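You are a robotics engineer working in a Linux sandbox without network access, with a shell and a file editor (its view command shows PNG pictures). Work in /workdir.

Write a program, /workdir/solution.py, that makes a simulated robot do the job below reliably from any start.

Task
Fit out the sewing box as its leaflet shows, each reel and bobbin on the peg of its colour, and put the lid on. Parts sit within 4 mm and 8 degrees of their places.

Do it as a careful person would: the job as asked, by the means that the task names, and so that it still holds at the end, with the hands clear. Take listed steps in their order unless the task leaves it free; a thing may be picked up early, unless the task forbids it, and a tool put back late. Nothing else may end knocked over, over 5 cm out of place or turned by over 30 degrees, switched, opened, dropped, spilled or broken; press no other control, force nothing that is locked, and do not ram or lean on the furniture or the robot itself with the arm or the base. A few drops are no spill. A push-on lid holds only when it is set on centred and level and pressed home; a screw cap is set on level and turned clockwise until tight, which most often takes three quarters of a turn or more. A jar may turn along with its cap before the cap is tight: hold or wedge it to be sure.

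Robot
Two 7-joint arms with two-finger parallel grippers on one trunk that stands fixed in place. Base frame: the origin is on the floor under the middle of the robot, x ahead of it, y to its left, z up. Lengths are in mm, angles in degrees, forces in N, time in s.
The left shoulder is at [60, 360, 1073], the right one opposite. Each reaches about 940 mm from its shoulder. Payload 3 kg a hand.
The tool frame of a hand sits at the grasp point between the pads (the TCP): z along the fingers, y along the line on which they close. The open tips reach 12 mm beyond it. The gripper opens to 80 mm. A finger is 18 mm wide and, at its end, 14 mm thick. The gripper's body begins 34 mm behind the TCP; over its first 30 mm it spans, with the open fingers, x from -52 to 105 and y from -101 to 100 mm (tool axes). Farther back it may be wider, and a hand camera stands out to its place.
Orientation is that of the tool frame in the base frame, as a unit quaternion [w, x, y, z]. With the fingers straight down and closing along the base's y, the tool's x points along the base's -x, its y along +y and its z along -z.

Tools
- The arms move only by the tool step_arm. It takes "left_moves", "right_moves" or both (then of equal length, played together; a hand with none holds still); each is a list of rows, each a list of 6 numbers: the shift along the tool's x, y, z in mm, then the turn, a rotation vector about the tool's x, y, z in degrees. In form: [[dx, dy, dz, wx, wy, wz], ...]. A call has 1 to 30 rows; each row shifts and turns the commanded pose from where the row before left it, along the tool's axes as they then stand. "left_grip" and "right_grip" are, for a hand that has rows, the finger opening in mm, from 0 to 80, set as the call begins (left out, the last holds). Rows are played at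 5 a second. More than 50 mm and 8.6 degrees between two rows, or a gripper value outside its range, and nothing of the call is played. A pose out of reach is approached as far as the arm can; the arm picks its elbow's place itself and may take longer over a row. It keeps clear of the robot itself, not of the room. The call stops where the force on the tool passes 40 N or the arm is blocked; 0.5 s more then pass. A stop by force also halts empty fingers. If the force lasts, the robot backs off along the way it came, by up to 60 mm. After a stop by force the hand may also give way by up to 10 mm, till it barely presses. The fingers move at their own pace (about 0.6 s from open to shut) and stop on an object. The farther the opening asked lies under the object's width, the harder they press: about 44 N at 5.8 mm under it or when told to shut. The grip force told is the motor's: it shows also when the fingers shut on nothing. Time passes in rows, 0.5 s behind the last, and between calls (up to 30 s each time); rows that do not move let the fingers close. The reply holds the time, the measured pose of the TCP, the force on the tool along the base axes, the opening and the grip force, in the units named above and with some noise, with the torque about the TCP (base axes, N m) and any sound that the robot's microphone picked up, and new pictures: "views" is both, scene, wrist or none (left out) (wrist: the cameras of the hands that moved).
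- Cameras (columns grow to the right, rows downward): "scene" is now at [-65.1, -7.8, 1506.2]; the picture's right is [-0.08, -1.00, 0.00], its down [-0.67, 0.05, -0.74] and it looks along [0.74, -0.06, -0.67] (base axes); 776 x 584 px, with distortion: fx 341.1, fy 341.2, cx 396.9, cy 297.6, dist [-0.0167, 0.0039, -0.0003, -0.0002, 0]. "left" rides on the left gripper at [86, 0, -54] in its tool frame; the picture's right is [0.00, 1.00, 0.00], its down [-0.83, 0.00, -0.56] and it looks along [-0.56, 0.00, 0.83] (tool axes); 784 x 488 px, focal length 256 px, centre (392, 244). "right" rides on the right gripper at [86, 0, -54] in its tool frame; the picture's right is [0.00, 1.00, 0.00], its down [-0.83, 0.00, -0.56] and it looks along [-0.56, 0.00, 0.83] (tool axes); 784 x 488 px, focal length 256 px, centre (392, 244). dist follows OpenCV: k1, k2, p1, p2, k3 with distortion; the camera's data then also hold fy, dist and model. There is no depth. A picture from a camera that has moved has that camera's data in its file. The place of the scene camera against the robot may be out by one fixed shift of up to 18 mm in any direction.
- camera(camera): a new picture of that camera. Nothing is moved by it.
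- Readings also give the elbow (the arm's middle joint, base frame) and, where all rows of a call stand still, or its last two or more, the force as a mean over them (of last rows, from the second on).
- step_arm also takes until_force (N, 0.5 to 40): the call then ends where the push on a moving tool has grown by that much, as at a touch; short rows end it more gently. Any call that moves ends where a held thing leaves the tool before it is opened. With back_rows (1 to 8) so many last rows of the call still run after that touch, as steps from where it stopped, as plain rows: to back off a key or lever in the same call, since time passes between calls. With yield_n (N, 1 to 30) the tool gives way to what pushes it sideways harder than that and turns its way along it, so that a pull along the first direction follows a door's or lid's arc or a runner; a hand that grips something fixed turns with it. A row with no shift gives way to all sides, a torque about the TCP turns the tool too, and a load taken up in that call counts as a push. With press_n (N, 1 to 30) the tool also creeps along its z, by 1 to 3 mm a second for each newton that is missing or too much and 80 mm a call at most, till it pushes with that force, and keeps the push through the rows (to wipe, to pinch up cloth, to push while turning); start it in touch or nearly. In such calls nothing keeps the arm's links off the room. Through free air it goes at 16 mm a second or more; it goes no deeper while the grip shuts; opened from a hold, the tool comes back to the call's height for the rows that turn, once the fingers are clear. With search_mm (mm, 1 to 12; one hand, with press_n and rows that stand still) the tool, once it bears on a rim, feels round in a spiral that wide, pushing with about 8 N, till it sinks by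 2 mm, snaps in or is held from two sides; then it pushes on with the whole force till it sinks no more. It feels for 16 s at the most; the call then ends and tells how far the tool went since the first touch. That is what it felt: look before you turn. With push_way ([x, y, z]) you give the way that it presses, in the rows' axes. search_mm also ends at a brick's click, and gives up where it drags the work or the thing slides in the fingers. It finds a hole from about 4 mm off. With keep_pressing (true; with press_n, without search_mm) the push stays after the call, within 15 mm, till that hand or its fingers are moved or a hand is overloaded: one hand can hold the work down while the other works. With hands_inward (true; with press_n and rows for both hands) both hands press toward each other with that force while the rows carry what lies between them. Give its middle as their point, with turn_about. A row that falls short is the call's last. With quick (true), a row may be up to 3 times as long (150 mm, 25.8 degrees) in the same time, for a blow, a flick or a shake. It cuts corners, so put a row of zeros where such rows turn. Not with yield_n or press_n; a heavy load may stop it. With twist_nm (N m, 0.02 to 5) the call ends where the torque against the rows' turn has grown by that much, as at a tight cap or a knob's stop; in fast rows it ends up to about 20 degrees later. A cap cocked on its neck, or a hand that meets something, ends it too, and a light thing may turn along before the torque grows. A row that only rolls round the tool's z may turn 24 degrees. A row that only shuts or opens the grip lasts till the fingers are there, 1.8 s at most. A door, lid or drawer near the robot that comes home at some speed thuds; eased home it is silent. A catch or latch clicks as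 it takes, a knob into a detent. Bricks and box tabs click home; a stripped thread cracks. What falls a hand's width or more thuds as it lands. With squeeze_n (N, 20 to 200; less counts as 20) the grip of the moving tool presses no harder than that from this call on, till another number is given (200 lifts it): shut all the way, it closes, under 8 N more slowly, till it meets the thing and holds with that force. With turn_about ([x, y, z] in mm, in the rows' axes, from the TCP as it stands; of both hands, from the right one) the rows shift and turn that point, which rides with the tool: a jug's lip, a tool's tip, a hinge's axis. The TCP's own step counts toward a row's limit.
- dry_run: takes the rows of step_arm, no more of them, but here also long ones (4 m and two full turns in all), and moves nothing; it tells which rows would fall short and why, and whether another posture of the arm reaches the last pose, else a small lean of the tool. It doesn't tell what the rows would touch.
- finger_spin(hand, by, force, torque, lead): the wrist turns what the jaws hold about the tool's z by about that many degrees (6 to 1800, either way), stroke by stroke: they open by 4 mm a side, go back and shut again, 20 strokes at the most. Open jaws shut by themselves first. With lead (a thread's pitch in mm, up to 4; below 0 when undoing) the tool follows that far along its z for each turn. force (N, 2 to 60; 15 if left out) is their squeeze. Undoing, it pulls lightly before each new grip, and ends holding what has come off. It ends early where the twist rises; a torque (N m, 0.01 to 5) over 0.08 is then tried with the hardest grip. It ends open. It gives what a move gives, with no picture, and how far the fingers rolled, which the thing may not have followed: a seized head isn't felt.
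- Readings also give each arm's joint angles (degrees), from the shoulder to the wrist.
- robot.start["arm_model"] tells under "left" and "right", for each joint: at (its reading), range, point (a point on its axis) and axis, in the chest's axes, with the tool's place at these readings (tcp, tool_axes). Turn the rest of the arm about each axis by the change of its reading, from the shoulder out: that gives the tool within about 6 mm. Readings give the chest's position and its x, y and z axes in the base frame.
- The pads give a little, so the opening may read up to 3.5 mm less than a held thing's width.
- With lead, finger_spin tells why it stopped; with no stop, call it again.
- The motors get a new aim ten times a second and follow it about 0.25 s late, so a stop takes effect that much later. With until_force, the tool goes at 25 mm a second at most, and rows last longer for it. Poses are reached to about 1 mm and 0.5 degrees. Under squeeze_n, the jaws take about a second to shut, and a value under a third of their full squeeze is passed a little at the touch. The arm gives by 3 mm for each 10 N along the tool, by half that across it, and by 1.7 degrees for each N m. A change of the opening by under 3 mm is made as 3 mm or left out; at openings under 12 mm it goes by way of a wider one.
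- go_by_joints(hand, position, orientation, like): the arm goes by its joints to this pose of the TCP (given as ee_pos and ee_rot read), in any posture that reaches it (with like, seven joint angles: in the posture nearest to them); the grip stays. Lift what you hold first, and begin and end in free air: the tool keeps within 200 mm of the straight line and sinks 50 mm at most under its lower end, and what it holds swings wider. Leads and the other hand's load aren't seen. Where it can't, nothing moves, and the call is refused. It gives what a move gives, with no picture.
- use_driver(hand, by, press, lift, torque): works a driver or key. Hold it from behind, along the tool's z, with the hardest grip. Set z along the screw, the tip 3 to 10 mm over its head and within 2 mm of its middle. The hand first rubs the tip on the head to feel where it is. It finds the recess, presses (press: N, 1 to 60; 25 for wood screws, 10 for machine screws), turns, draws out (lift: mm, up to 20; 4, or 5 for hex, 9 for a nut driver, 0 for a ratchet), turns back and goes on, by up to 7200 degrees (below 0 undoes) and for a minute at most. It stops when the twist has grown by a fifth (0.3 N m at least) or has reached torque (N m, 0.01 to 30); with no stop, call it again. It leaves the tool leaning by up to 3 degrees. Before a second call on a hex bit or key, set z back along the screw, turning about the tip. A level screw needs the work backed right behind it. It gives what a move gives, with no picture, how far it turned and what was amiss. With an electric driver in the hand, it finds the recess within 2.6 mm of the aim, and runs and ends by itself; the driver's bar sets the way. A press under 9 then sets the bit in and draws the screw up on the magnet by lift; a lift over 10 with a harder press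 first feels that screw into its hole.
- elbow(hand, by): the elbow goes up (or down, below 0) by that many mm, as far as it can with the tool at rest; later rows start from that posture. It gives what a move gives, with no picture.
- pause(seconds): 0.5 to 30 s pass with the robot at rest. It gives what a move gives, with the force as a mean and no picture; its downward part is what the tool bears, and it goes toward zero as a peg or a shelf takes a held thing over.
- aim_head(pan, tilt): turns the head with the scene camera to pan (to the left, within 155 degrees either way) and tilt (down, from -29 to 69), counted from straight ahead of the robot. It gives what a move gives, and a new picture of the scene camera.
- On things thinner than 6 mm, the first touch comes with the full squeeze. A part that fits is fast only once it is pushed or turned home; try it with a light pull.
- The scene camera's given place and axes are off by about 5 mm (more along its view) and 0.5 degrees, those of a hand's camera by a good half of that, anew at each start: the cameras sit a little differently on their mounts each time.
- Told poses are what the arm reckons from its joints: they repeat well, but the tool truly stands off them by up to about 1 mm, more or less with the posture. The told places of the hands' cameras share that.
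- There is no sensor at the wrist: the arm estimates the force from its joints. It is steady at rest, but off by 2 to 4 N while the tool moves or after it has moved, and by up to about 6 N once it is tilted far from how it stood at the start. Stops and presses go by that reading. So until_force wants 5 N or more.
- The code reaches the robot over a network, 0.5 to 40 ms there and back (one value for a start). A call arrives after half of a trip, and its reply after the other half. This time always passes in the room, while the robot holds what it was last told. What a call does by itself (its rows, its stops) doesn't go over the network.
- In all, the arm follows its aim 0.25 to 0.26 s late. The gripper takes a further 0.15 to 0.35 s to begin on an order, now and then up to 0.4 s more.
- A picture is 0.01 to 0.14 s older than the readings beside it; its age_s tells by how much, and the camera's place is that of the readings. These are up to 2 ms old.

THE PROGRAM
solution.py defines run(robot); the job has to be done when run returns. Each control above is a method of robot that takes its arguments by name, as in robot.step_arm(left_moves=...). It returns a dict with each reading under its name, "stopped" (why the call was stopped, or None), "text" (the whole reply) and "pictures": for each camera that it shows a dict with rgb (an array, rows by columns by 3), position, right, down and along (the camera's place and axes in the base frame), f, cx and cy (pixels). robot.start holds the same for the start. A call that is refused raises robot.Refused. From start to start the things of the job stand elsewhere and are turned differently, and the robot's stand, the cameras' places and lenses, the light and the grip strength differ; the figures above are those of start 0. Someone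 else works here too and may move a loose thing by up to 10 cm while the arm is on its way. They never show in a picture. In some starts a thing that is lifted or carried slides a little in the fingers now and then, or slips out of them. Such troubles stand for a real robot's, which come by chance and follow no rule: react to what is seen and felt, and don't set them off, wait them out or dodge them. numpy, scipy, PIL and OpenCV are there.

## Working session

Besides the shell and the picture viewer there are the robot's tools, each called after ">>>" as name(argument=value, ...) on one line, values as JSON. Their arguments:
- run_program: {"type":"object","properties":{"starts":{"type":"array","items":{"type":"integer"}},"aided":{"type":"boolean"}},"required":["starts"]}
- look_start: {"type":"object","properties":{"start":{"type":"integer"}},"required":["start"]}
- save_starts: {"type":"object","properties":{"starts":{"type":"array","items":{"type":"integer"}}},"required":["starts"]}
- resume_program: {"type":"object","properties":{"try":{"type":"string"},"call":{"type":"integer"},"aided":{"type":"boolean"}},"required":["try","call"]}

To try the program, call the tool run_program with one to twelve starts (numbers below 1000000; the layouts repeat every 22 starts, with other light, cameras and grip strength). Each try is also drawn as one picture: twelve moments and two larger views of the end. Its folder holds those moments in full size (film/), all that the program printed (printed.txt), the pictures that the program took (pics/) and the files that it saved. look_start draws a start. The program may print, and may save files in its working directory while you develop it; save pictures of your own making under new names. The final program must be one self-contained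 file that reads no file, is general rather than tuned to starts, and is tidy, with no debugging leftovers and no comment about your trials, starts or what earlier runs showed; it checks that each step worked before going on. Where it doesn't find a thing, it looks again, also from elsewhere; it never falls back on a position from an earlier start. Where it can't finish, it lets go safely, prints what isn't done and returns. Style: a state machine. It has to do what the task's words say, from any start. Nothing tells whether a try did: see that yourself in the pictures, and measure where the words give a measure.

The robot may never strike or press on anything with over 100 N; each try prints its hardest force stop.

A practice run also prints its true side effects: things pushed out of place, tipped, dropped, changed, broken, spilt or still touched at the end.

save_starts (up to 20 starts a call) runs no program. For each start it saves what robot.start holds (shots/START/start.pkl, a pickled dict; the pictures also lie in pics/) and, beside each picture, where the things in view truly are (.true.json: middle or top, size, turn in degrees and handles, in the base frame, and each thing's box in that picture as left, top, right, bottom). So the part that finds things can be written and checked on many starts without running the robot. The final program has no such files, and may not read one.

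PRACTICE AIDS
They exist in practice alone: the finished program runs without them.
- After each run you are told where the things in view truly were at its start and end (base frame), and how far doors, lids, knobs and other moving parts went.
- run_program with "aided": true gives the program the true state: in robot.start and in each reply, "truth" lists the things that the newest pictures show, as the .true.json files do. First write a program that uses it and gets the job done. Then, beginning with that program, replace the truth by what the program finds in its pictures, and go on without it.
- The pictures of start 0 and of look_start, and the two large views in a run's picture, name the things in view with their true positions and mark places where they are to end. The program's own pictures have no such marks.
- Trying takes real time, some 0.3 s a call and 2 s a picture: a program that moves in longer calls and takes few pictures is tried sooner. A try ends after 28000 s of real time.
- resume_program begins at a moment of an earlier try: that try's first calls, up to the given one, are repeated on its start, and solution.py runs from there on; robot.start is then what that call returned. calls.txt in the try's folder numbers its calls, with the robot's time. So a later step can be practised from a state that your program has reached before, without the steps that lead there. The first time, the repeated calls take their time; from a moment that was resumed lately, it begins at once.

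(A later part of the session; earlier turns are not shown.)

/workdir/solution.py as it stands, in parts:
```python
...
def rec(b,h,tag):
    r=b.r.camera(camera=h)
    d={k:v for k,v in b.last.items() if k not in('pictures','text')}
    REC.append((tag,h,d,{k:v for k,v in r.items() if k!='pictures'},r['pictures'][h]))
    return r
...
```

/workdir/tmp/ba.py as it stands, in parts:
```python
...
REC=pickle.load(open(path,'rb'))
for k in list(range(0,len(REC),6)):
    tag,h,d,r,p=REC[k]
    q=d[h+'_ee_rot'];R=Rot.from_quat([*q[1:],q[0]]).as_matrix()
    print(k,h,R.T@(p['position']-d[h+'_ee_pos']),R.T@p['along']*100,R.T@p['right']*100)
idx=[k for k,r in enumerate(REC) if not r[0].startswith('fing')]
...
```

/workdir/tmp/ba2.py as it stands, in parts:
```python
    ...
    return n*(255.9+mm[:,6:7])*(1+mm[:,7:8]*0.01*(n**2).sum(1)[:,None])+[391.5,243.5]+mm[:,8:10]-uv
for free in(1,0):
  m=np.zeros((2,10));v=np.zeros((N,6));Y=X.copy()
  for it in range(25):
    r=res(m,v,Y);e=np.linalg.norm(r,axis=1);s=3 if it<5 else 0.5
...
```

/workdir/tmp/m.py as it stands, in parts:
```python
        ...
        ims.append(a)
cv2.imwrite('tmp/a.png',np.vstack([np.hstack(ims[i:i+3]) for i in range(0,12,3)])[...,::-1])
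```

```bash
cd /workdir; sed -i "s/^        print(h,'go'.*$/        pass/" solution.py
```

```text
(no output)
```

>>> run_program(starts=[11,12,13,14,15,16,17,18,19,20,21], aided=true)

```text
start 11: the program ran to its end; ended at 47 s after 25 calls; force stops 0; side effects: none; picture: runs/009_start11/film.png
truly, at the start (base frame, mm): long divider middle [681.0, 267.0, 755.0], turned -103.0 degrees; short divider middle [615.0, 283.0, 755.0], turned -103.0 degrees; short divider middle [648.0, 275.0, 755.0], turned -103.0 degrees; peg rack middle [638.0, 23.0, 773.0], turned -83.0 degrees; cotton reel middle [703.0, -289.0, 758.0], turned 110.0 degrees; plastic bobbin middle [594.0, -259.0, 746.0], turned 105.0 degrees; cotton reel middle [659.0, -146.0, 758.0], turned 92.0 degrees; plastic bobbin middle [729.0, -429.0, 746.0], turned 79.0 degrees; cotton reel middle [719.0, -384.0, 758.0], turned 117.0 degrees; plastic bobbin middle [613.0, -214.0, 746.0], turned 124.0 degrees; cotton reel middle [583.0, -170.0, 758.0], turned 93.0 degrees; plastic bobbin middle [706.0, -338.0, 746.0], turned 54.0 degrees; brass thimble middle [689.0, -228.0, 751.0], turned 66.0 degrees; needle case middle [807.0, -371.0, 768.0], turned 57.0 degrees; felt pincushion middle [869.0, -320.0, 758.0], turned -78.0 degrees; round tape measure middle [797.0, -207.0, 750.0], turned -98.0 degrees
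truly, at the end (base frame, mm): long divider middle [681.0, 267.0, 755.0], turned -103.0 degrees; short divider middle [615.0, 283.0, 755.0], turned -103.0 degrees; short divider middle [648.0, 275.0, 755.0], turned -103.0 degrees; peg rack middle [638.0, 23.0, 773.0], turned -83.0 degrees; cotton reel middle [703.0, -289.0, 758.0], turned 110.0 degrees; plastic bobbin middle [594.0, -259.0, 746.0], turned 105.0 degrees; cotton reel middle [659.0, -146.0, 758.0], turned 92.0 degrees; plastic bobbin middle [729.0, -429.0, 746.0], turned 79.0 degrees; cotton reel middle [719.0, -384.0, 758.0], turned 117.0 degrees; plastic bobbin middle [613.0, -214.0, 746.0], turned 124.0 degrees; cotton reel middle [583.0, -170.0, 758.0], turned 93.0 degrees; plastic bobbin middle [706.0, -338.0, 746.0], turned 54.0 degrees; brass thimble middle [689.0, -228.0, 751.0], turned 66.0 degrees; needle case middle [807.0, -371.0, 768.0], turned 57.0 degrees; felt pincushion middle [869.0, -320.0, 758.0], turned -78.0 degrees; round tape measure middle [797.0, -207.0, 750.0], turned -98.0 degrees

start 12: the program ran to its end; ended at 47 s after 25 calls; force stops 0; side effects: none; picture: runs/009_start12/film.png
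truly, at the start (base frame, mm): long divider middle [658.0, 279.0, 755.0], turned -118.0 degrees; short divider middle [597.0, 311.0, 755.0], turned -118.0 degrees; short divider middle [628.0, 295.0, 755.0], turned -118.0 degrees; peg rack middle [673.0, 50.0, 773.0], turned -85.0 degrees; cotton reel middle [684.0, -285.0, 758.0], turned 60.0 degrees; plastic bobbin middle [619.0, -232.0, 746.0], turned 68.0 degrees; cotton reel middle [630.0, -116.0, 758.0], turned 82.0 degrees; plastic bobbin middle [677.0, -366.0, 746.0], turned 95.0 degrees; cotton reel middle [736.0, -326.0, 758.0], turned 62.0 degrees; plastic bobbin middle [665.0, -188.0, 746.0], turned 91.0 degrees; cotton reel middle [710.0, -204.0, 758.0], turned 60.0 degrees; plastic bobbin middle [620.0, -180.0, 746.0], turned 120.0 degrees; brass thimble middle [818.0, -328.0, 751.0], turned 101.0 degrees; needle case middle [767.0, -378.0, 768.0], turned 65.0 degrees; felt pincushion middle [881.0, -339.0, 758.0], turned -114.0 degrees; round tape measure middle [794.0, -201.0, 750.0], turned -117.0 degrees
truly, at the end (base frame, mm): long divider middle [658.0, 279.0, 755.0], turned -118.0 degrees; short divider middle [597.0, 311.0, 755.0], turned -118.0 degrees; short divider middle [628.0, 295.0, 755.0], turned -118.0 degrees; peg rack middle [673.0, 50.0, 773.0], turned -85.0 degrees; cotton reel middle [684.0, -285.0, 758.0], turned 60.0 degrees; plastic bobbin middle [619.0, -232.0, 746.0], turned 68.0 degrees; cotton reel middle [630.0, -116.0, 758.0], turned 82.0 degrees; plastic bobbin middle [677.0, -366.0, 746.0], turned 95.0 degrees; cotton reel middle [736.0, -326.0, 758.0], turned 62.0 degrees; plastic bobbin middle [665.0, -188.0, 746.0], turned 91.0 degrees; cotton reel middle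 [710.0, -204.0, 758.0], turned 60.0 degrees; plastic bobbin middle [620.0, -180.0, 746.0], turned 120.0 degrees; brass thimble middle [818.0, -328.0, 751.0], turned 101.0 degrees; needle case middle [767.0, -378.0, 768.0], turned 65.0 degrees; felt pincushion middle [881.0, -339.0, 758.0], turned -114.0 degrees; round tape measure middle [794.0, -201.0, 750.0], turned -117.0 degrees

start 13: the program ran to its end; ended at 48 s after 25 calls; force stops 0; side effects: none; picture: runs/009_start13/film.png
truly, at the start (base frame, mm): long divider middle [656.0, 287.0, 755.0], turned -53.0 degrees; short divider middle [602.0, 246.0, 755.0], turned -53.0 degrees; short divider middle [629.0, 266.0, 755.0], turned -53.0 degrees; peg rack middle [680.0, -34.0, 773.0], turned -88.0 degrees; cotton reel middle [719.0, -286.0, 758.0], turned 68.0 degrees; plastic bobbin middle [690.0, -215.0, 746.0], turned 60.0 degrees; cotton reel middle [620.0, -56.0, 758.0], turned 58.0 degrees; plastic bobbin middle [583.0, -263.0, 746.0], turned 91.0 degrees; cotton reel middle [815.0, -397.0, 758.0], turned 66.0 degrees; plastic bobbin middle [595.0, -118.0, 746.0], turned 105.0 degrees; cotton reel middle [585.0, -191.0, 758.0], turned 99.0 degrees; plastic bobbin middle [751.0, -380.0, 746.0], turned 73.0 degrees; brass thimble middle [810.0, -291.0, 751.0], turned 124.0 degrees; needle case middle [724.0, -331.0, 768.0], turned 98.0 degrees; felt pincushion middle [880.0, -307.0, 758.0], turned -120.0 degrees; round tape measure middle [761.0, -202.0, 750.0], turned -70.0 degrees
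truly, at the end (base frame, mm): long divider middle [656.0, 287.0, 755.0], turned -53.0 degrees; short divider middle [602.0, 246.0, 755.0], turned -53.0 degrees; short divider middle [629.0, 266.0, 755.0], turned -53.0 degrees; peg rack middle [680.0, -34.0, 773.0], turned -88.0 degrees; cotton reel middle [719.0, -286.0, 758.0], turned 68.0 degrees; plastic bobbin middle [690.0, -215.0, 746.0], turned 60.0 degrees; cotton reel middle [620.0, -56.0, 758.0], turned 58.0 degrees; plastic bobbin middle [583.0, -263.0, 746.0], turned 91.0 degrees; cotton reel middle [815.0, -397.0, 758.0], turned 66.0 degrees; plastic bobbin middle [595.0, -118.0, 746.0], turned 105.0 degrees; cotton reel middle [585.0, -191.0, 758.0], turned 99.0 degrees; plastic bobbin middle [751.0, -380.0, 746.0], turned 73.0 degrees; brass thimble middle [810.0, -291.0, 751.0], turned 124.0 degrees; needle case middle [724.0, -331.0, 768.0], turned 98.0 degrees; felt pincushion middle [880.0, -307.0, 758.0], turned -120.0 degrees; round tape measure middle [761.0, -202.0, 750.0], turned -70.0 degrees

start 14: the program ran to its end; ended at 51 s after 25 calls; force stops 0; side effects: none; picture: runs/009_start14/film.png
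truly, at the start (base frame, mm): long divider middle [657.0, 299.0, 755.0], turned -83.0 degrees; short divider middle [589.0, 290.0, 755.0], turned -83.0 degrees; short divider middle [623.0, 295.0, 755.0], turned -83.0 degrees; peg rack middle [670.0, -40.0, 773.0], turned -85.0 degrees; cotton reel middle [688.0, -285.0, 758.0], turned 100.0 degrees; plastic bobbin middle [606.0, -242.0, 746.0], turned 100.0 degrees; cotton reel middle [695.0, -181.0, 758.0], turned 93.0 degrees; plastic bobbin middle [764.0, -434.0, 746.0], turned 60.0 degrees; cotton reel middle [686.0, -343.0, 758.0], turned 51.0 degrees; plastic bobbin middle [603.0, -172.0, 746.0], turned 99.0 degrees; cotton reel middle [704.0, -241.0, 758.0], turned 89.0 degrees; plastic bobbin middle [762.0, -278.0, 746.0], turned 98.0 degrees; brass thimble middle [782.0, -334.0, 751.0], turned 60.0 degrees; needle case middle [820.0, -393.0, 768.0], turned 106.0 degrees; felt pincushion middle [865.0, -317.0, 758.0], turned -79.0 degrees; round tape measure middle [792.0, -204.0, 750.0], turned -109.0 degrees
truly, at the end (base frame, mm): long divider middle [657.0, 299.0, 755.0], turned -83.0 degrees; short divider middle [589.0, 290.0, 755.0], turned -83.0 degrees; short divider middle [623.0, 295.0, 755.0], turned -83.0 degrees; peg rack middle [670.0, -40.0, 773.0], turned -85.0 degrees; cotton reel middle [688.0, -285.0, 758.0], turned 100.0 degrees; plastic bobbin middle [606.0, -242.0, 746.0], turned 100.0 degrees; cotton reel middle [695.0, -181.0, 758.0], turned 93.0 degrees; plastic bobbin middle [764.0, -434.0, 746.0], turned 60.0 degrees; cotton reel middle [686.0, -343.0, 758.0], turned 51.0 degrees; plastic bobbin middle [603.0, -172.0, 746.0], turned 99.0 degrees; cotton reel middle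 [704.0, -241.0, 758.0], turned 89.0 degrees; plastic bobbin middle [762.0, -278.0, 746.0], turned 98.0 degrees; brass thimble middle [782.0, -334.0, 751.0], turned 60.0 degrees; needle case middle [820.0, -393.0, 768.0], turned 106.0 degrees; felt pincushion middle [865.0, -317.0, 758.0], turned -79.0 degrees; round tape measure middle [792.0, -204.0, 750.0], turned -109.0 degrees

start 15: the program ran to its end; ended at 49 s after 25 calls; force stops 0; side effects: none; picture: runs/009_start15/film.png
truly, at the start (base frame, mm): long divider middle [656.0, 188.0, 755.0], turned -82.0 degrees; short divider middle [588.0, 179.0, 755.0], turned -82.0 degrees; short divider middle [622.0, 184.0, 755.0], turned -82.0 degrees; peg rack middle [647.0, -136.0, 773.0], turned -62.0 degrees; cotton reel middle [591.0, -292.0, 758.0], turned 78.0 degrees; plastic bobbin middle [693.0, -422.0, 746.0], turned 109.0 degrees; cotton reel middle [700.0, -286.0, 758.0], turned 99.0 degrees; plastic bobbin middle [632.0, -458.0, 746.0], turned 95.0 degrees; cotton reel middle [690.0, -469.0, 758.0], turned 79.0 degrees; plastic bobbin middle [645.0, -342.0, 746.0], turned 123.0 degrees; cotton reel middle [690.0, -372.0, 758.0], turned 90.0 degrees; plastic bobbin middle [747.0, -410.0, 746.0], turned 87.0 degrees; brass thimble middle [854.0, -342.0, 751.0], turned 83.0 degrees; needle case middle [785.0, -419.0, 768.0], turned 74.0 degrees; felt pincushion middle [864.0, -401.0, 758.0], turned -75.0 degrees; round tape measure middle [778.0, -294.0, 750.0], turned -62.0 degrees
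truly, at the end (base frame, mm): long divider middle [656.0, 188.0, 755.0], turned -82.0 degrees; short divider middle [588.0, 179.0, 755.0], turned -82.0 degrees; short divider middle [622.0, 184.0, 755.0], turned -82.0 degrees; peg rack middle [647.0, -136.0, 773.0], turned -62.0 degrees; cotton reel middle [591.0, -292.0, 758.0], turned 78.0 degrees; plastic bobbin middle [693.0, -422.0, 746.0], turned 109.0 degrees; cotton reel middle [700.0, -286.0, 758.0], turned 99.0 degrees; plastic bobbin middle [632.0, -458.0, 746.0], turned 95.0 degrees; cotton reel middle [690.0, -469.0, 758.0], turned 79.0 degrees; plastic bobbin middle [645.0, -342.0, 746.0], turned 123.0 degrees; cotton reel middle [690.0, -372.0, 758.0], turned 90.0 degrees; plastic bobbin middle [747.0, -410.0, 746.0], turned 87.0 degrees; brass thimble middle [854.0, -342.0, 751.0], turned 83.0 degrees; needle case middle [785.0, -419.0, 768.0], turned 74.0 degrees; felt pincushion middle [864.0, -401.0, 758.0], turned -75.0 degrees; round tape measure middle [778.0, -294.0, 750.0], turned -62.0 degrees

start 16: the program ran to its end; ended at 49 s after 25 calls; force stops 0; side effects: none; picture: runs/009_start16/film.png
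truly, at the start (base frame, mm): long divider middle [667.0, 286.0, 755.0], turned -80.0 degrees; short divider middle [600.0, 274.0, 755.0], turned -80.0 degrees; short divider middle [634.0, 280.0, 755.0], turned -80.0 degrees; peg rack middle [612.0, -6.0, 773.0], turned -98.0 degrees; cotton reel middle [735.0, -290.0, 758.0], turned 75.0 degrees; plastic bobbin middle [641.0, -256.0, 746.0], turned 111.0 degrees; cotton reel middle [679.0, -85.0, 758.0], turned 112.0 degrees; plastic bobbin middle [631.0, -345.0, 746.0], turned 77.0 degrees; cotton reel middle [716.0, -368.0, 758.0], turned 60.0 degrees; plastic bobbin middle [739.0, -168.0, 746.0], turned 101.0 degrees; cotton reel middle [683.0, -213.0, 758.0], turned 103.0 degrees; plastic bobbin middle [764.0, -336.0, 746.0], turned 107.0 degrees; brass thimble middle [696.0, -162.0, 751.0], turned 126.0 degrees; needle case middle [836.0, -285.0, 768.0], turned 73.0 degrees; felt pincushion middle [852.0, -344.0, 758.0], turned -95.0 degrees; round tape measure middle [812.0, -221.0, 750.0], turned -81.0 degrees
truly, at the end (base frame, mm): long divider middle [667.0, 286.0, 755.0], turned -80.0 degrees; short divider middle [600.0, 274.0, 755.0], turned -80.0 degrees; short divider middle [634.0, 280.0, 755.0], turned -80.0 degrees; peg rack middle [612.0, -6.0, 773.0], turned -98.0 degrees; cotton reel middle [735.0, -290.0, 758.0], turned 75.0 degrees; plastic bobbin middle [641.0, -256.0, 746.0], turned 111.0 degrees; cotton reel middle [679.0, -85.0, 758.0], turned 112.0 degrees; plastic bobbin middle [631.0, -345.0, 746.0], turned 77.0 degrees; cotton reel middle [716.0, -368.0, 758.0], turned 60.0 degrees; plastic bobbin middle [739.0, -168.0, 746.0], turned 101.0 degrees; cotton reel middle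 [683.0, -213.0, 758.0], turned 103.0 degrees; plastic bobbin middle [764.0, -336.0, 746.0], turned 107.0 degrees; brass thimble middle [696.0, -162.0, 751.0], turned 126.0 degrees; needle case middle [836.0, -285.0, 768.0], turned 73.0 degrees; felt pincushion middle [852.0, -344.0, 758.0], turned -95.0 degrees; round tape measure middle [812.0, -221.0, 750.0], turned -81.0 degrees

start 17: the program ran to its end; ended at 48 s after 25 calls; force stops 0; side effects: none; picture: runs/009_start17/film.png
truly, at the start (base frame, mm): long divider middle [702.0, 255.0, 755.0], turned -73.0 degrees; short divider middle [636.0, 235.0, 755.0], turned -73.0 degrees; short divider middle [669.0, 245.0, 755.0], turned -73.0 degrees; peg rack middle [646.0, -40.0, 773.0], turned -104.0 degrees; cotton reel middle [702.0, -282.0, 758.0], turned 98.0 degrees; plastic bobbin middle [590.0, -222.0, 746.0], turned 109.0 degrees; cotton reel middle [749.0, -160.0, 758.0], turned 90.0 degrees; plastic bobbin middle [764.0, -423.0, 746.0], turned 60.0 degrees; cotton reel middle [585.0, -277.0, 758.0], turned 58.0 degrees; plastic bobbin middle [630.0, -212.0, 746.0], turned 78.0 degrees; cotton reel middle [720.0, -208.0, 758.0], turned 99.0 degrees; plastic bobbin middle [640.0, -354.0, 746.0], turned 68.0 degrees; brass thimble middle [681.0, -200.0, 751.0], turned 98.0 degrees; needle case middle [726.0, -327.0, 768.0], turned 93.0 degrees; felt pincushion middle [873.0, -319.0, 758.0], turned -131.0 degrees; round tape measure middle [786.0, -225.0, 750.0], turned -91.0 degrees
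truly, at the end (base frame, mm): long divider middle [702.0, 255.0, 755.0], turned -73.0 degrees; short divider middle [636.0, 235.0, 755.0], turned -73.0 degrees; short divider middle [669.0, 245.0, 755.0], turned -73.0 degrees; peg rack middle [646.0, -40.0, 773.0], turned -104.0 degrees; cotton reel middle [702.0, -282.0, 758.0], turned 98.0 degrees; plastic bobbin middle [590.0, -222.0, 746.0], turned 109.0 degrees; cotton reel middle [749.0, -160.0, 758.0], turned 90.0 degrees; plastic bobbin middle [764.0, -423.0, 746.0], turned 60.0 degrees; cotton reel middle [585.0, -277.0, 758.0], turned 58.0 degrees; plastic bobbin middle [630.0, -212.0, 746.0], turned 78.0 degrees; cotton reel middle [720.0, -208.0, 758.0], turned 99.0 degrees; plastic bobbin middle [640.0, -354.0, 746.0], turned 68.0 degrees; brass thimble middle [681.0, -200.0, 751.0], turned 98.0 degrees; needle case middle [726.0, -327.0, 768.0], turned 93.0 degrees; felt pincushion middle [873.0, -319.0, 758.0], turned -131.0 degrees; round tape measure middle [786.0, -225.0, 750.0], turned -91.0 degrees

start 18: the program ran to its end; ended at 46 s after 25 calls; force stops 0; side effects: none; picture: runs/009_start18/film.png
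truly, at the start (base frame, mm): long divider middle [695.0, 240.0, 755.0], turned -74.0 degrees; short divider middle [630.0, 222.0, 755.0], turned -74.0 degrees; short divider middle [663.0, 231.0, 755.0], turned -74.0 degrees; peg rack middle [647.0, -39.0, 773.0], turned -88.0 degrees; cotton reel middle [718.0, -294.0, 758.0], turned 77.0 degrees; plastic bobbin middle [581.0, -246.0, 746.0], turned 85.0 degrees; cotton reel middle [678.0, -181.0, 758.0], turned 87.0 degrees; plastic bobbin middle [726.0, -434.0, 746.0], turned 76.0 degrees; cotton reel middle [678.0, -399.0, 758.0], turned 101.0 degrees; plastic bobbin middle [634.0, -237.0, 746.0], turned 63.0 degrees; cotton reel middle [769.0, -164.0, 758.0], turned 100.0 degrees; plastic bobbin middle [673.0, -283.0, 746.0], turned 73.0 degrees; brass thimble middle [788.0, -307.0, 751.0], turned 94.0 degrees; needle case middle [717.0, -353.0, 768.0], turned 111.0 degrees; felt pincushion middle [862.0, -332.0, 758.0], turned -126.0 degrees; round tape measure middle [778.0, -226.0, 750.0], turned -104.0 degrees
truly, at the end (base frame, mm): long divider middle [695.0, 240.0, 755.0], turned -74.0 degrees; short divider middle [630.0, 222.0, 755.0], turned -74.0 degrees; short divider middle [663.0, 231.0, 755.0], turned -74.0 degrees; peg rack middle [647.0, -39.0, 773.0], turned -88.0 degrees; cotton reel middle [718.0, -294.0, 758.0], turned 77.0 degrees; plastic bobbin middle [581.0, -246.0, 746.0], turned 85.0 degrees; cotton reel middle [678.0, -181.0, 758.0], turned 87.0 degrees; plastic bobbin middle [726.0, -434.0, 746.0], turned 76.0 degrees; cotton reel middle [678.0, -399.0, 758.0], turned 101.0 degrees; plastic bobbin middle [634.0, -237.0, 746.0], turned 63.0 degrees; cotton reel middle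 [769.0, -164.0, 758.0], turned 100.0 degrees; plastic bobbin middle [673.0, -283.0, 746.0], turned 73.0 degrees; brass thimble middle [788.0, -307.0, 751.0], turned 94.0 degrees; needle case middle [717.0, -353.0, 768.0], turned 111.0 degrees; felt pincushion middle [862.0, -332.0, 758.0], turned -126.0 degrees; round tape measure middle [778.0, -226.0, 750.0], turned -104.0 degrees

start 19: the program ran to its end; ended at 48 s after 25 calls; force stops 0; side effects: none; picture: runs/009_start19/film.png
truly, at the start (base frame, mm): long divider middle [657.0, 281.0, 755.0], turned -56.0 degrees; short divider middle [601.0, 243.0, 755.0], turned -56.0 degrees; short divider middle [629.0, 262.0, 755.0], turned -56.0 degrees; peg rack middle [632.0, 4.0, 773.0], turned -76.0 degrees; cotton reel middle [717.0, -289.0, 758.0], turned 87.0 degrees; plastic bobbin middle [584.0, -250.0, 746.0], turned 69.0 degrees; cotton reel middle [632.0, -146.0, 758.0], turned 97.0 degrees; plastic bobbin middle [582.0, -311.0, 746.0], turned 63.0 degrees; cotton reel middle [801.0, -386.0, 758.0], turned 129.0 degrees; plastic bobbin middle [586.0, -202.0, 746.0], turned 101.0 degrees; cotton reel middle [680.0, -203.0, 758.0], turned 62.0 degrees; plastic bobbin middle [633.0, -352.0, 746.0], turned 125.0 degrees; brass thimble middle [791.0, -304.0, 751.0], turned 105.0 degrees; needle case middle [731.0, -232.0, 768.0], turned 75.0 degrees; felt pincushion middle [878.0, -309.0, 758.0], turned -126.0 degrees; round tape measure middle [793.0, -216.0, 750.0], turned -54.0 degrees
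truly, at the end (base frame, mm): long divider middle [657.0, 281.0, 755.0], turned -56.0 degrees; short divider middle [601.0, 243.0, 755.0], turned -56.0 degrees; short divider middle [629.0, 262.0, 755.0], turned -56.0 degrees; peg rack middle [632.0, 4.0, 773.0], turned -76.0 degrees; cotton reel middle [717.0, -289.0, 758.0], turned 87.0 degrees; plastic bobbin middle [584.0, -250.0, 746.0], turned 69.0 degrees; cotton reel middle [632.0, -146.0, 758.0], turned 97.0 degrees; plastic bobbin middle [582.0, -311.0, 746.0], turned 63.0 degrees; cotton reel middle [801.0, -386.0, 758.0], turned 129.0 degrees; plastic bobbin middle [586.0, -202.0, 746.0], turned 101.0 degrees; cotton reel middle [680.0, -203.0, 758.0], turned 62.0 degrees; plastic bobbin middle [633.0, -352.0, 746.0], turned 125.0 degrees; brass thimble middle [791.0, -304.0, 751.0], turned 105.0 degrees; needle case middle [731.0, -232.0, 768.0], turned 75.0 degrees; felt pincushion middle [878.0, -309.0, 758.0], turned -126.0 degrees; round tape measure middle [793.0, -216.0, 750.0], turned -54.0 degrees

start 20: the program ran to its end; ended at 49 s after 25 calls; force stops 0; side effects: none; picture: runs/009_start20/film.png
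truly, at the start (base frame, mm): long divider middle [664.0, 274.0, 755.0], turned -66.0 degrees; short divider middle [602.0, 246.0, 755.0], turned -66.0 degrees; short divider middle [633.0, 260.0, 755.0], turned -66.0 degrees; peg rack middle [686.0, -3.0, 773.0], turned -86.0 degrees; cotton reel middle [683.0, -286.0, 758.0], turned 74.0 degrees; plastic bobbin middle [694.0, -148.0, 746.0], turned 94.0 degrees; cotton reel middle [674.0, -192.0, 758.0], turned 100.0 degrees; plastic bobbin middle [586.0, -257.0, 746.0], turned 114.0 degrees; cotton reel middle [729.0, -357.0, 758.0], turned 113.0 degrees; plastic bobbin middle [582.0, -84.0, 746.0], turned 100.0 degrees; cotton reel middle [730.0, -302.0, 758.0], turned 71.0 degrees; plastic bobbin middle [639.0, -232.0, 746.0], turned 85.0 degrees; brass thimble middle [775.0, -256.0, 751.0], turned 74.0 degrees; needle case middle [681.0, -237.0, 768.0], turned 71.0 degrees; felt pincushion middle [910.0, -302.0, 758.0], turned -101.0 degrees; round tape measure middle [779.0, -194.0, 750.0], turned -89.0 degrees
truly, at the end (base frame, mm): long divider middle [664.0, 274.0, 755.0], turned -66.0 degrees; short divider middle [602.0, 246.0, 755.0], turned -66.0 degrees; short divider middle [633.0, 260.0, 755.0], turned -66.0 degrees; peg rack middle [686.0, -3.0, 773.0], turned -86.0 degrees; cotton reel middle [683.0, -286.0, 758.0], turned 74.0 degrees; plastic bobbin middle [694.0, -148.0, 746.0], turned 94.0 degrees; cotton reel middle [674.0, -192.0, 758.0], turned 100.0 degrees; plastic bobbin middle [586.0, -257.0, 746.0], turned 114.0 degrees; cotton reel middle [729.0, -357.0, 758.0], turned 113.0 degrees; plastic bobbin middle [582.0, -84.0, 746.0], turned 100.0 degrees; cotton reel middle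 [730.0, -302.0, 758.0], turned 71.0 degrees; plastic bobbin middle [639.0, -232.0, 746.0], turned 85.0 degrees; brass thimble middle [775.0, -256.0, 751.0], turned 74.0 degrees; needle case middle [681.0, -237.0, 768.0], turned 71.0 degrees; felt pincushion middle [910.0, -302.0, 758.0], turned -101.0 degrees; round tape measure middle [779.0, -194.0, 750.0], turned -89.0 degrees

start 21: the program ran to its end; ended at 49 s after 25 calls; force stops 0; side effects: none; picture: runs/009_start21/film.png
truly, at the start (base frame, mm): long divider middle [671.0, 252.0, 755.0], turned -104.0 degrees; short divider middle [605.0, 268.0, 755.0], turned -104.0 degrees; short divider middle [638.0, 260.0, 755.0], turned -104.0 degrees; peg rack middle [626.0, -26.0, 773.0], turned -73.0 degrees; cotton reel middle [830.0, -329.0, 758.0], turned 56.0 degrees; plastic bobbin middle [722.0, -171.0, 746.0], turned 76.0 degrees; cotton reel middle [668.0, -188.0, 758.0], turned 90.0 degrees; plastic bobbin middle [664.0, -260.0, 746.0], turned 87.0 degrees; cotton reel middle [686.0, -381.0, 758.0], turned 55.0 degrees; plastic bobbin middle [616.0, -205.0, 746.0], turned 76.0 degrees; cotton reel middle [734.0, -218.0, 758.0], turned 119.0 degrees; plastic bobbin middle [593.0, -276.0, 746.0], turned 116.0 degrees; brass thimble middle [720.0, -275.0, 751.0], turned 74.0 degrees; needle case middle [769.0, -331.0, 768.0], turned 86.0 degrees; felt pincushion middle [947.0, -320.0, 758.0], turned -93.0 degrees; round tape measure middle [805.0, -216.0, 750.0], turned -108.0 degrees
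truly, at the end (base frame, mm): long divider middle [671.0, 252.0, 755.0], turned -104.0 degrees; short divider middle [605.0, 268.0, 755.0], turned -104.0 degrees; short divider middle [638.0, 260.0, 755.0], turned -104.0 degrees; peg rack middle [626.0, -26.0, 773.0], turned -73.0 degrees; cotton reel middle [830.0, -329.0, 758.0], turned 56.0 degrees; plastic bobbin middle [722.0, -171.0, 746.0], turned 76.0 degrees; cotton reel middle [668.0, -188.0, 758.0], turned 90.0 degrees; plastic bobbin middle [664.0, -260.0, 746.0], turned 87.0 degrees; cotton reel middle [686.0, -381.0, 758.0], turned 55.0 degrees; plastic bobbin middle [616.0, -205.0, 746.0], turned 76.0 degrees; cotton reel middle [734.0, -218.0, 758.0], turned 119.0 degrees; plastic bobbin middle [593.0, -276.0, 746.0], turned 116.0 degrees; brass thimble middle [720.0, -275.0, 751.0], turned 74.0 degrees; needle case middle [769.0, -331.0, 768.0], turned 86.0 degrees; felt pincushion middle [947.0, -320.0, 758.0], turned -93.0 degrees; round tape measure middle [805.0, -216.0, 750.0], turned -108.0 degrees
```

```bash
cd /workdir; sed -i 's/^for k in list(range(0,len(REC),6)):/for k in []:/' tmp/ba.py; sed -i 's/for free in(1,0)/for free in(0,)/; s/range(25)/range(12)/; s/^    if (k==i).sum()>15.*/    pass/' tmp/ba2.py
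(for d in runs/008_start* ; do OMP_NUM_THREADS=1 python3 tmp/ba.py $d/rec.pkl; OMP_NUM_THREADS=1 python3 tmp/ba2.py $d/rec.pkl; done > tmp/ba8.log 2>&1 &) ; (for d in runs/009_start* ; do OMP_NUM_THREADS=1 python3 tmp/ba.py $d/rec.pkl; OMP_NUM_THREADS=1 python3 tmp/ba2.py $d/rec.pkl; done > tmp/ba9.log 2>&1 &)
cat > tmp/t.py <<'E'
import pickle,numpy as np,cv2,glob
ims=[]
for s in range(22):
    REC=pickle.load(open(glob.glob(f'runs/00[89]_start{s}/rec.pkl')[0],'rb'))
    X,Y=np.meshgrid(np.arange(1060,520,-2.),np.arange(480,-480,-2.),indexing='ij')
    out=np.zeros(X.shape+(3,),'u1');P=np.dstack([X,Y,X*0+755])
    for tag,h,sel in(('s1','left',Y>130),('s1','right',Y<-150),('s7','right',(Y>=-150)&(Y<=130)&(X>730)),('s4','right',(Y>=-150)&(Y<=130)&(X<=730)),('s3','right',(Y<-150)&(X>800)),('s3','left',(Y>130)&(X>800)),('s0','right',(Y<-150)&(X<660)),('s0','left',(Y>130)&(X<660))):
        p=[r[4] for r in REC if r[0]==tag and r[1]==h][0]
        D=P-p['position'];z=D@p['along']
        im=cv2.remap(p['rgb'],(391.5+p['f']*(D@p['right'])/z).astype('f4'),(243.5+p['f']*(D@p['down'])/z).astype('f4'),cv2.INTER_LINEAR)
        out[sel]=im[sel]
    for x in range(600,1060,100): out[(1060-x)//2,::4]=(0,0,0)
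    out[::4,240]=0
    cv2.putText(out,str(s),(5,20),0,0.7,(255,255,0),2);ims.append(out)
ims+=[ims[0]*0]*2
cv2.imwrite('tmp/a.png',np.vstack([np.hstack(ims[i:i+4]) for i in range(0,24,4)])[...,::-1])
E
python3 tmp/t.py
```

```text
(no output)
```

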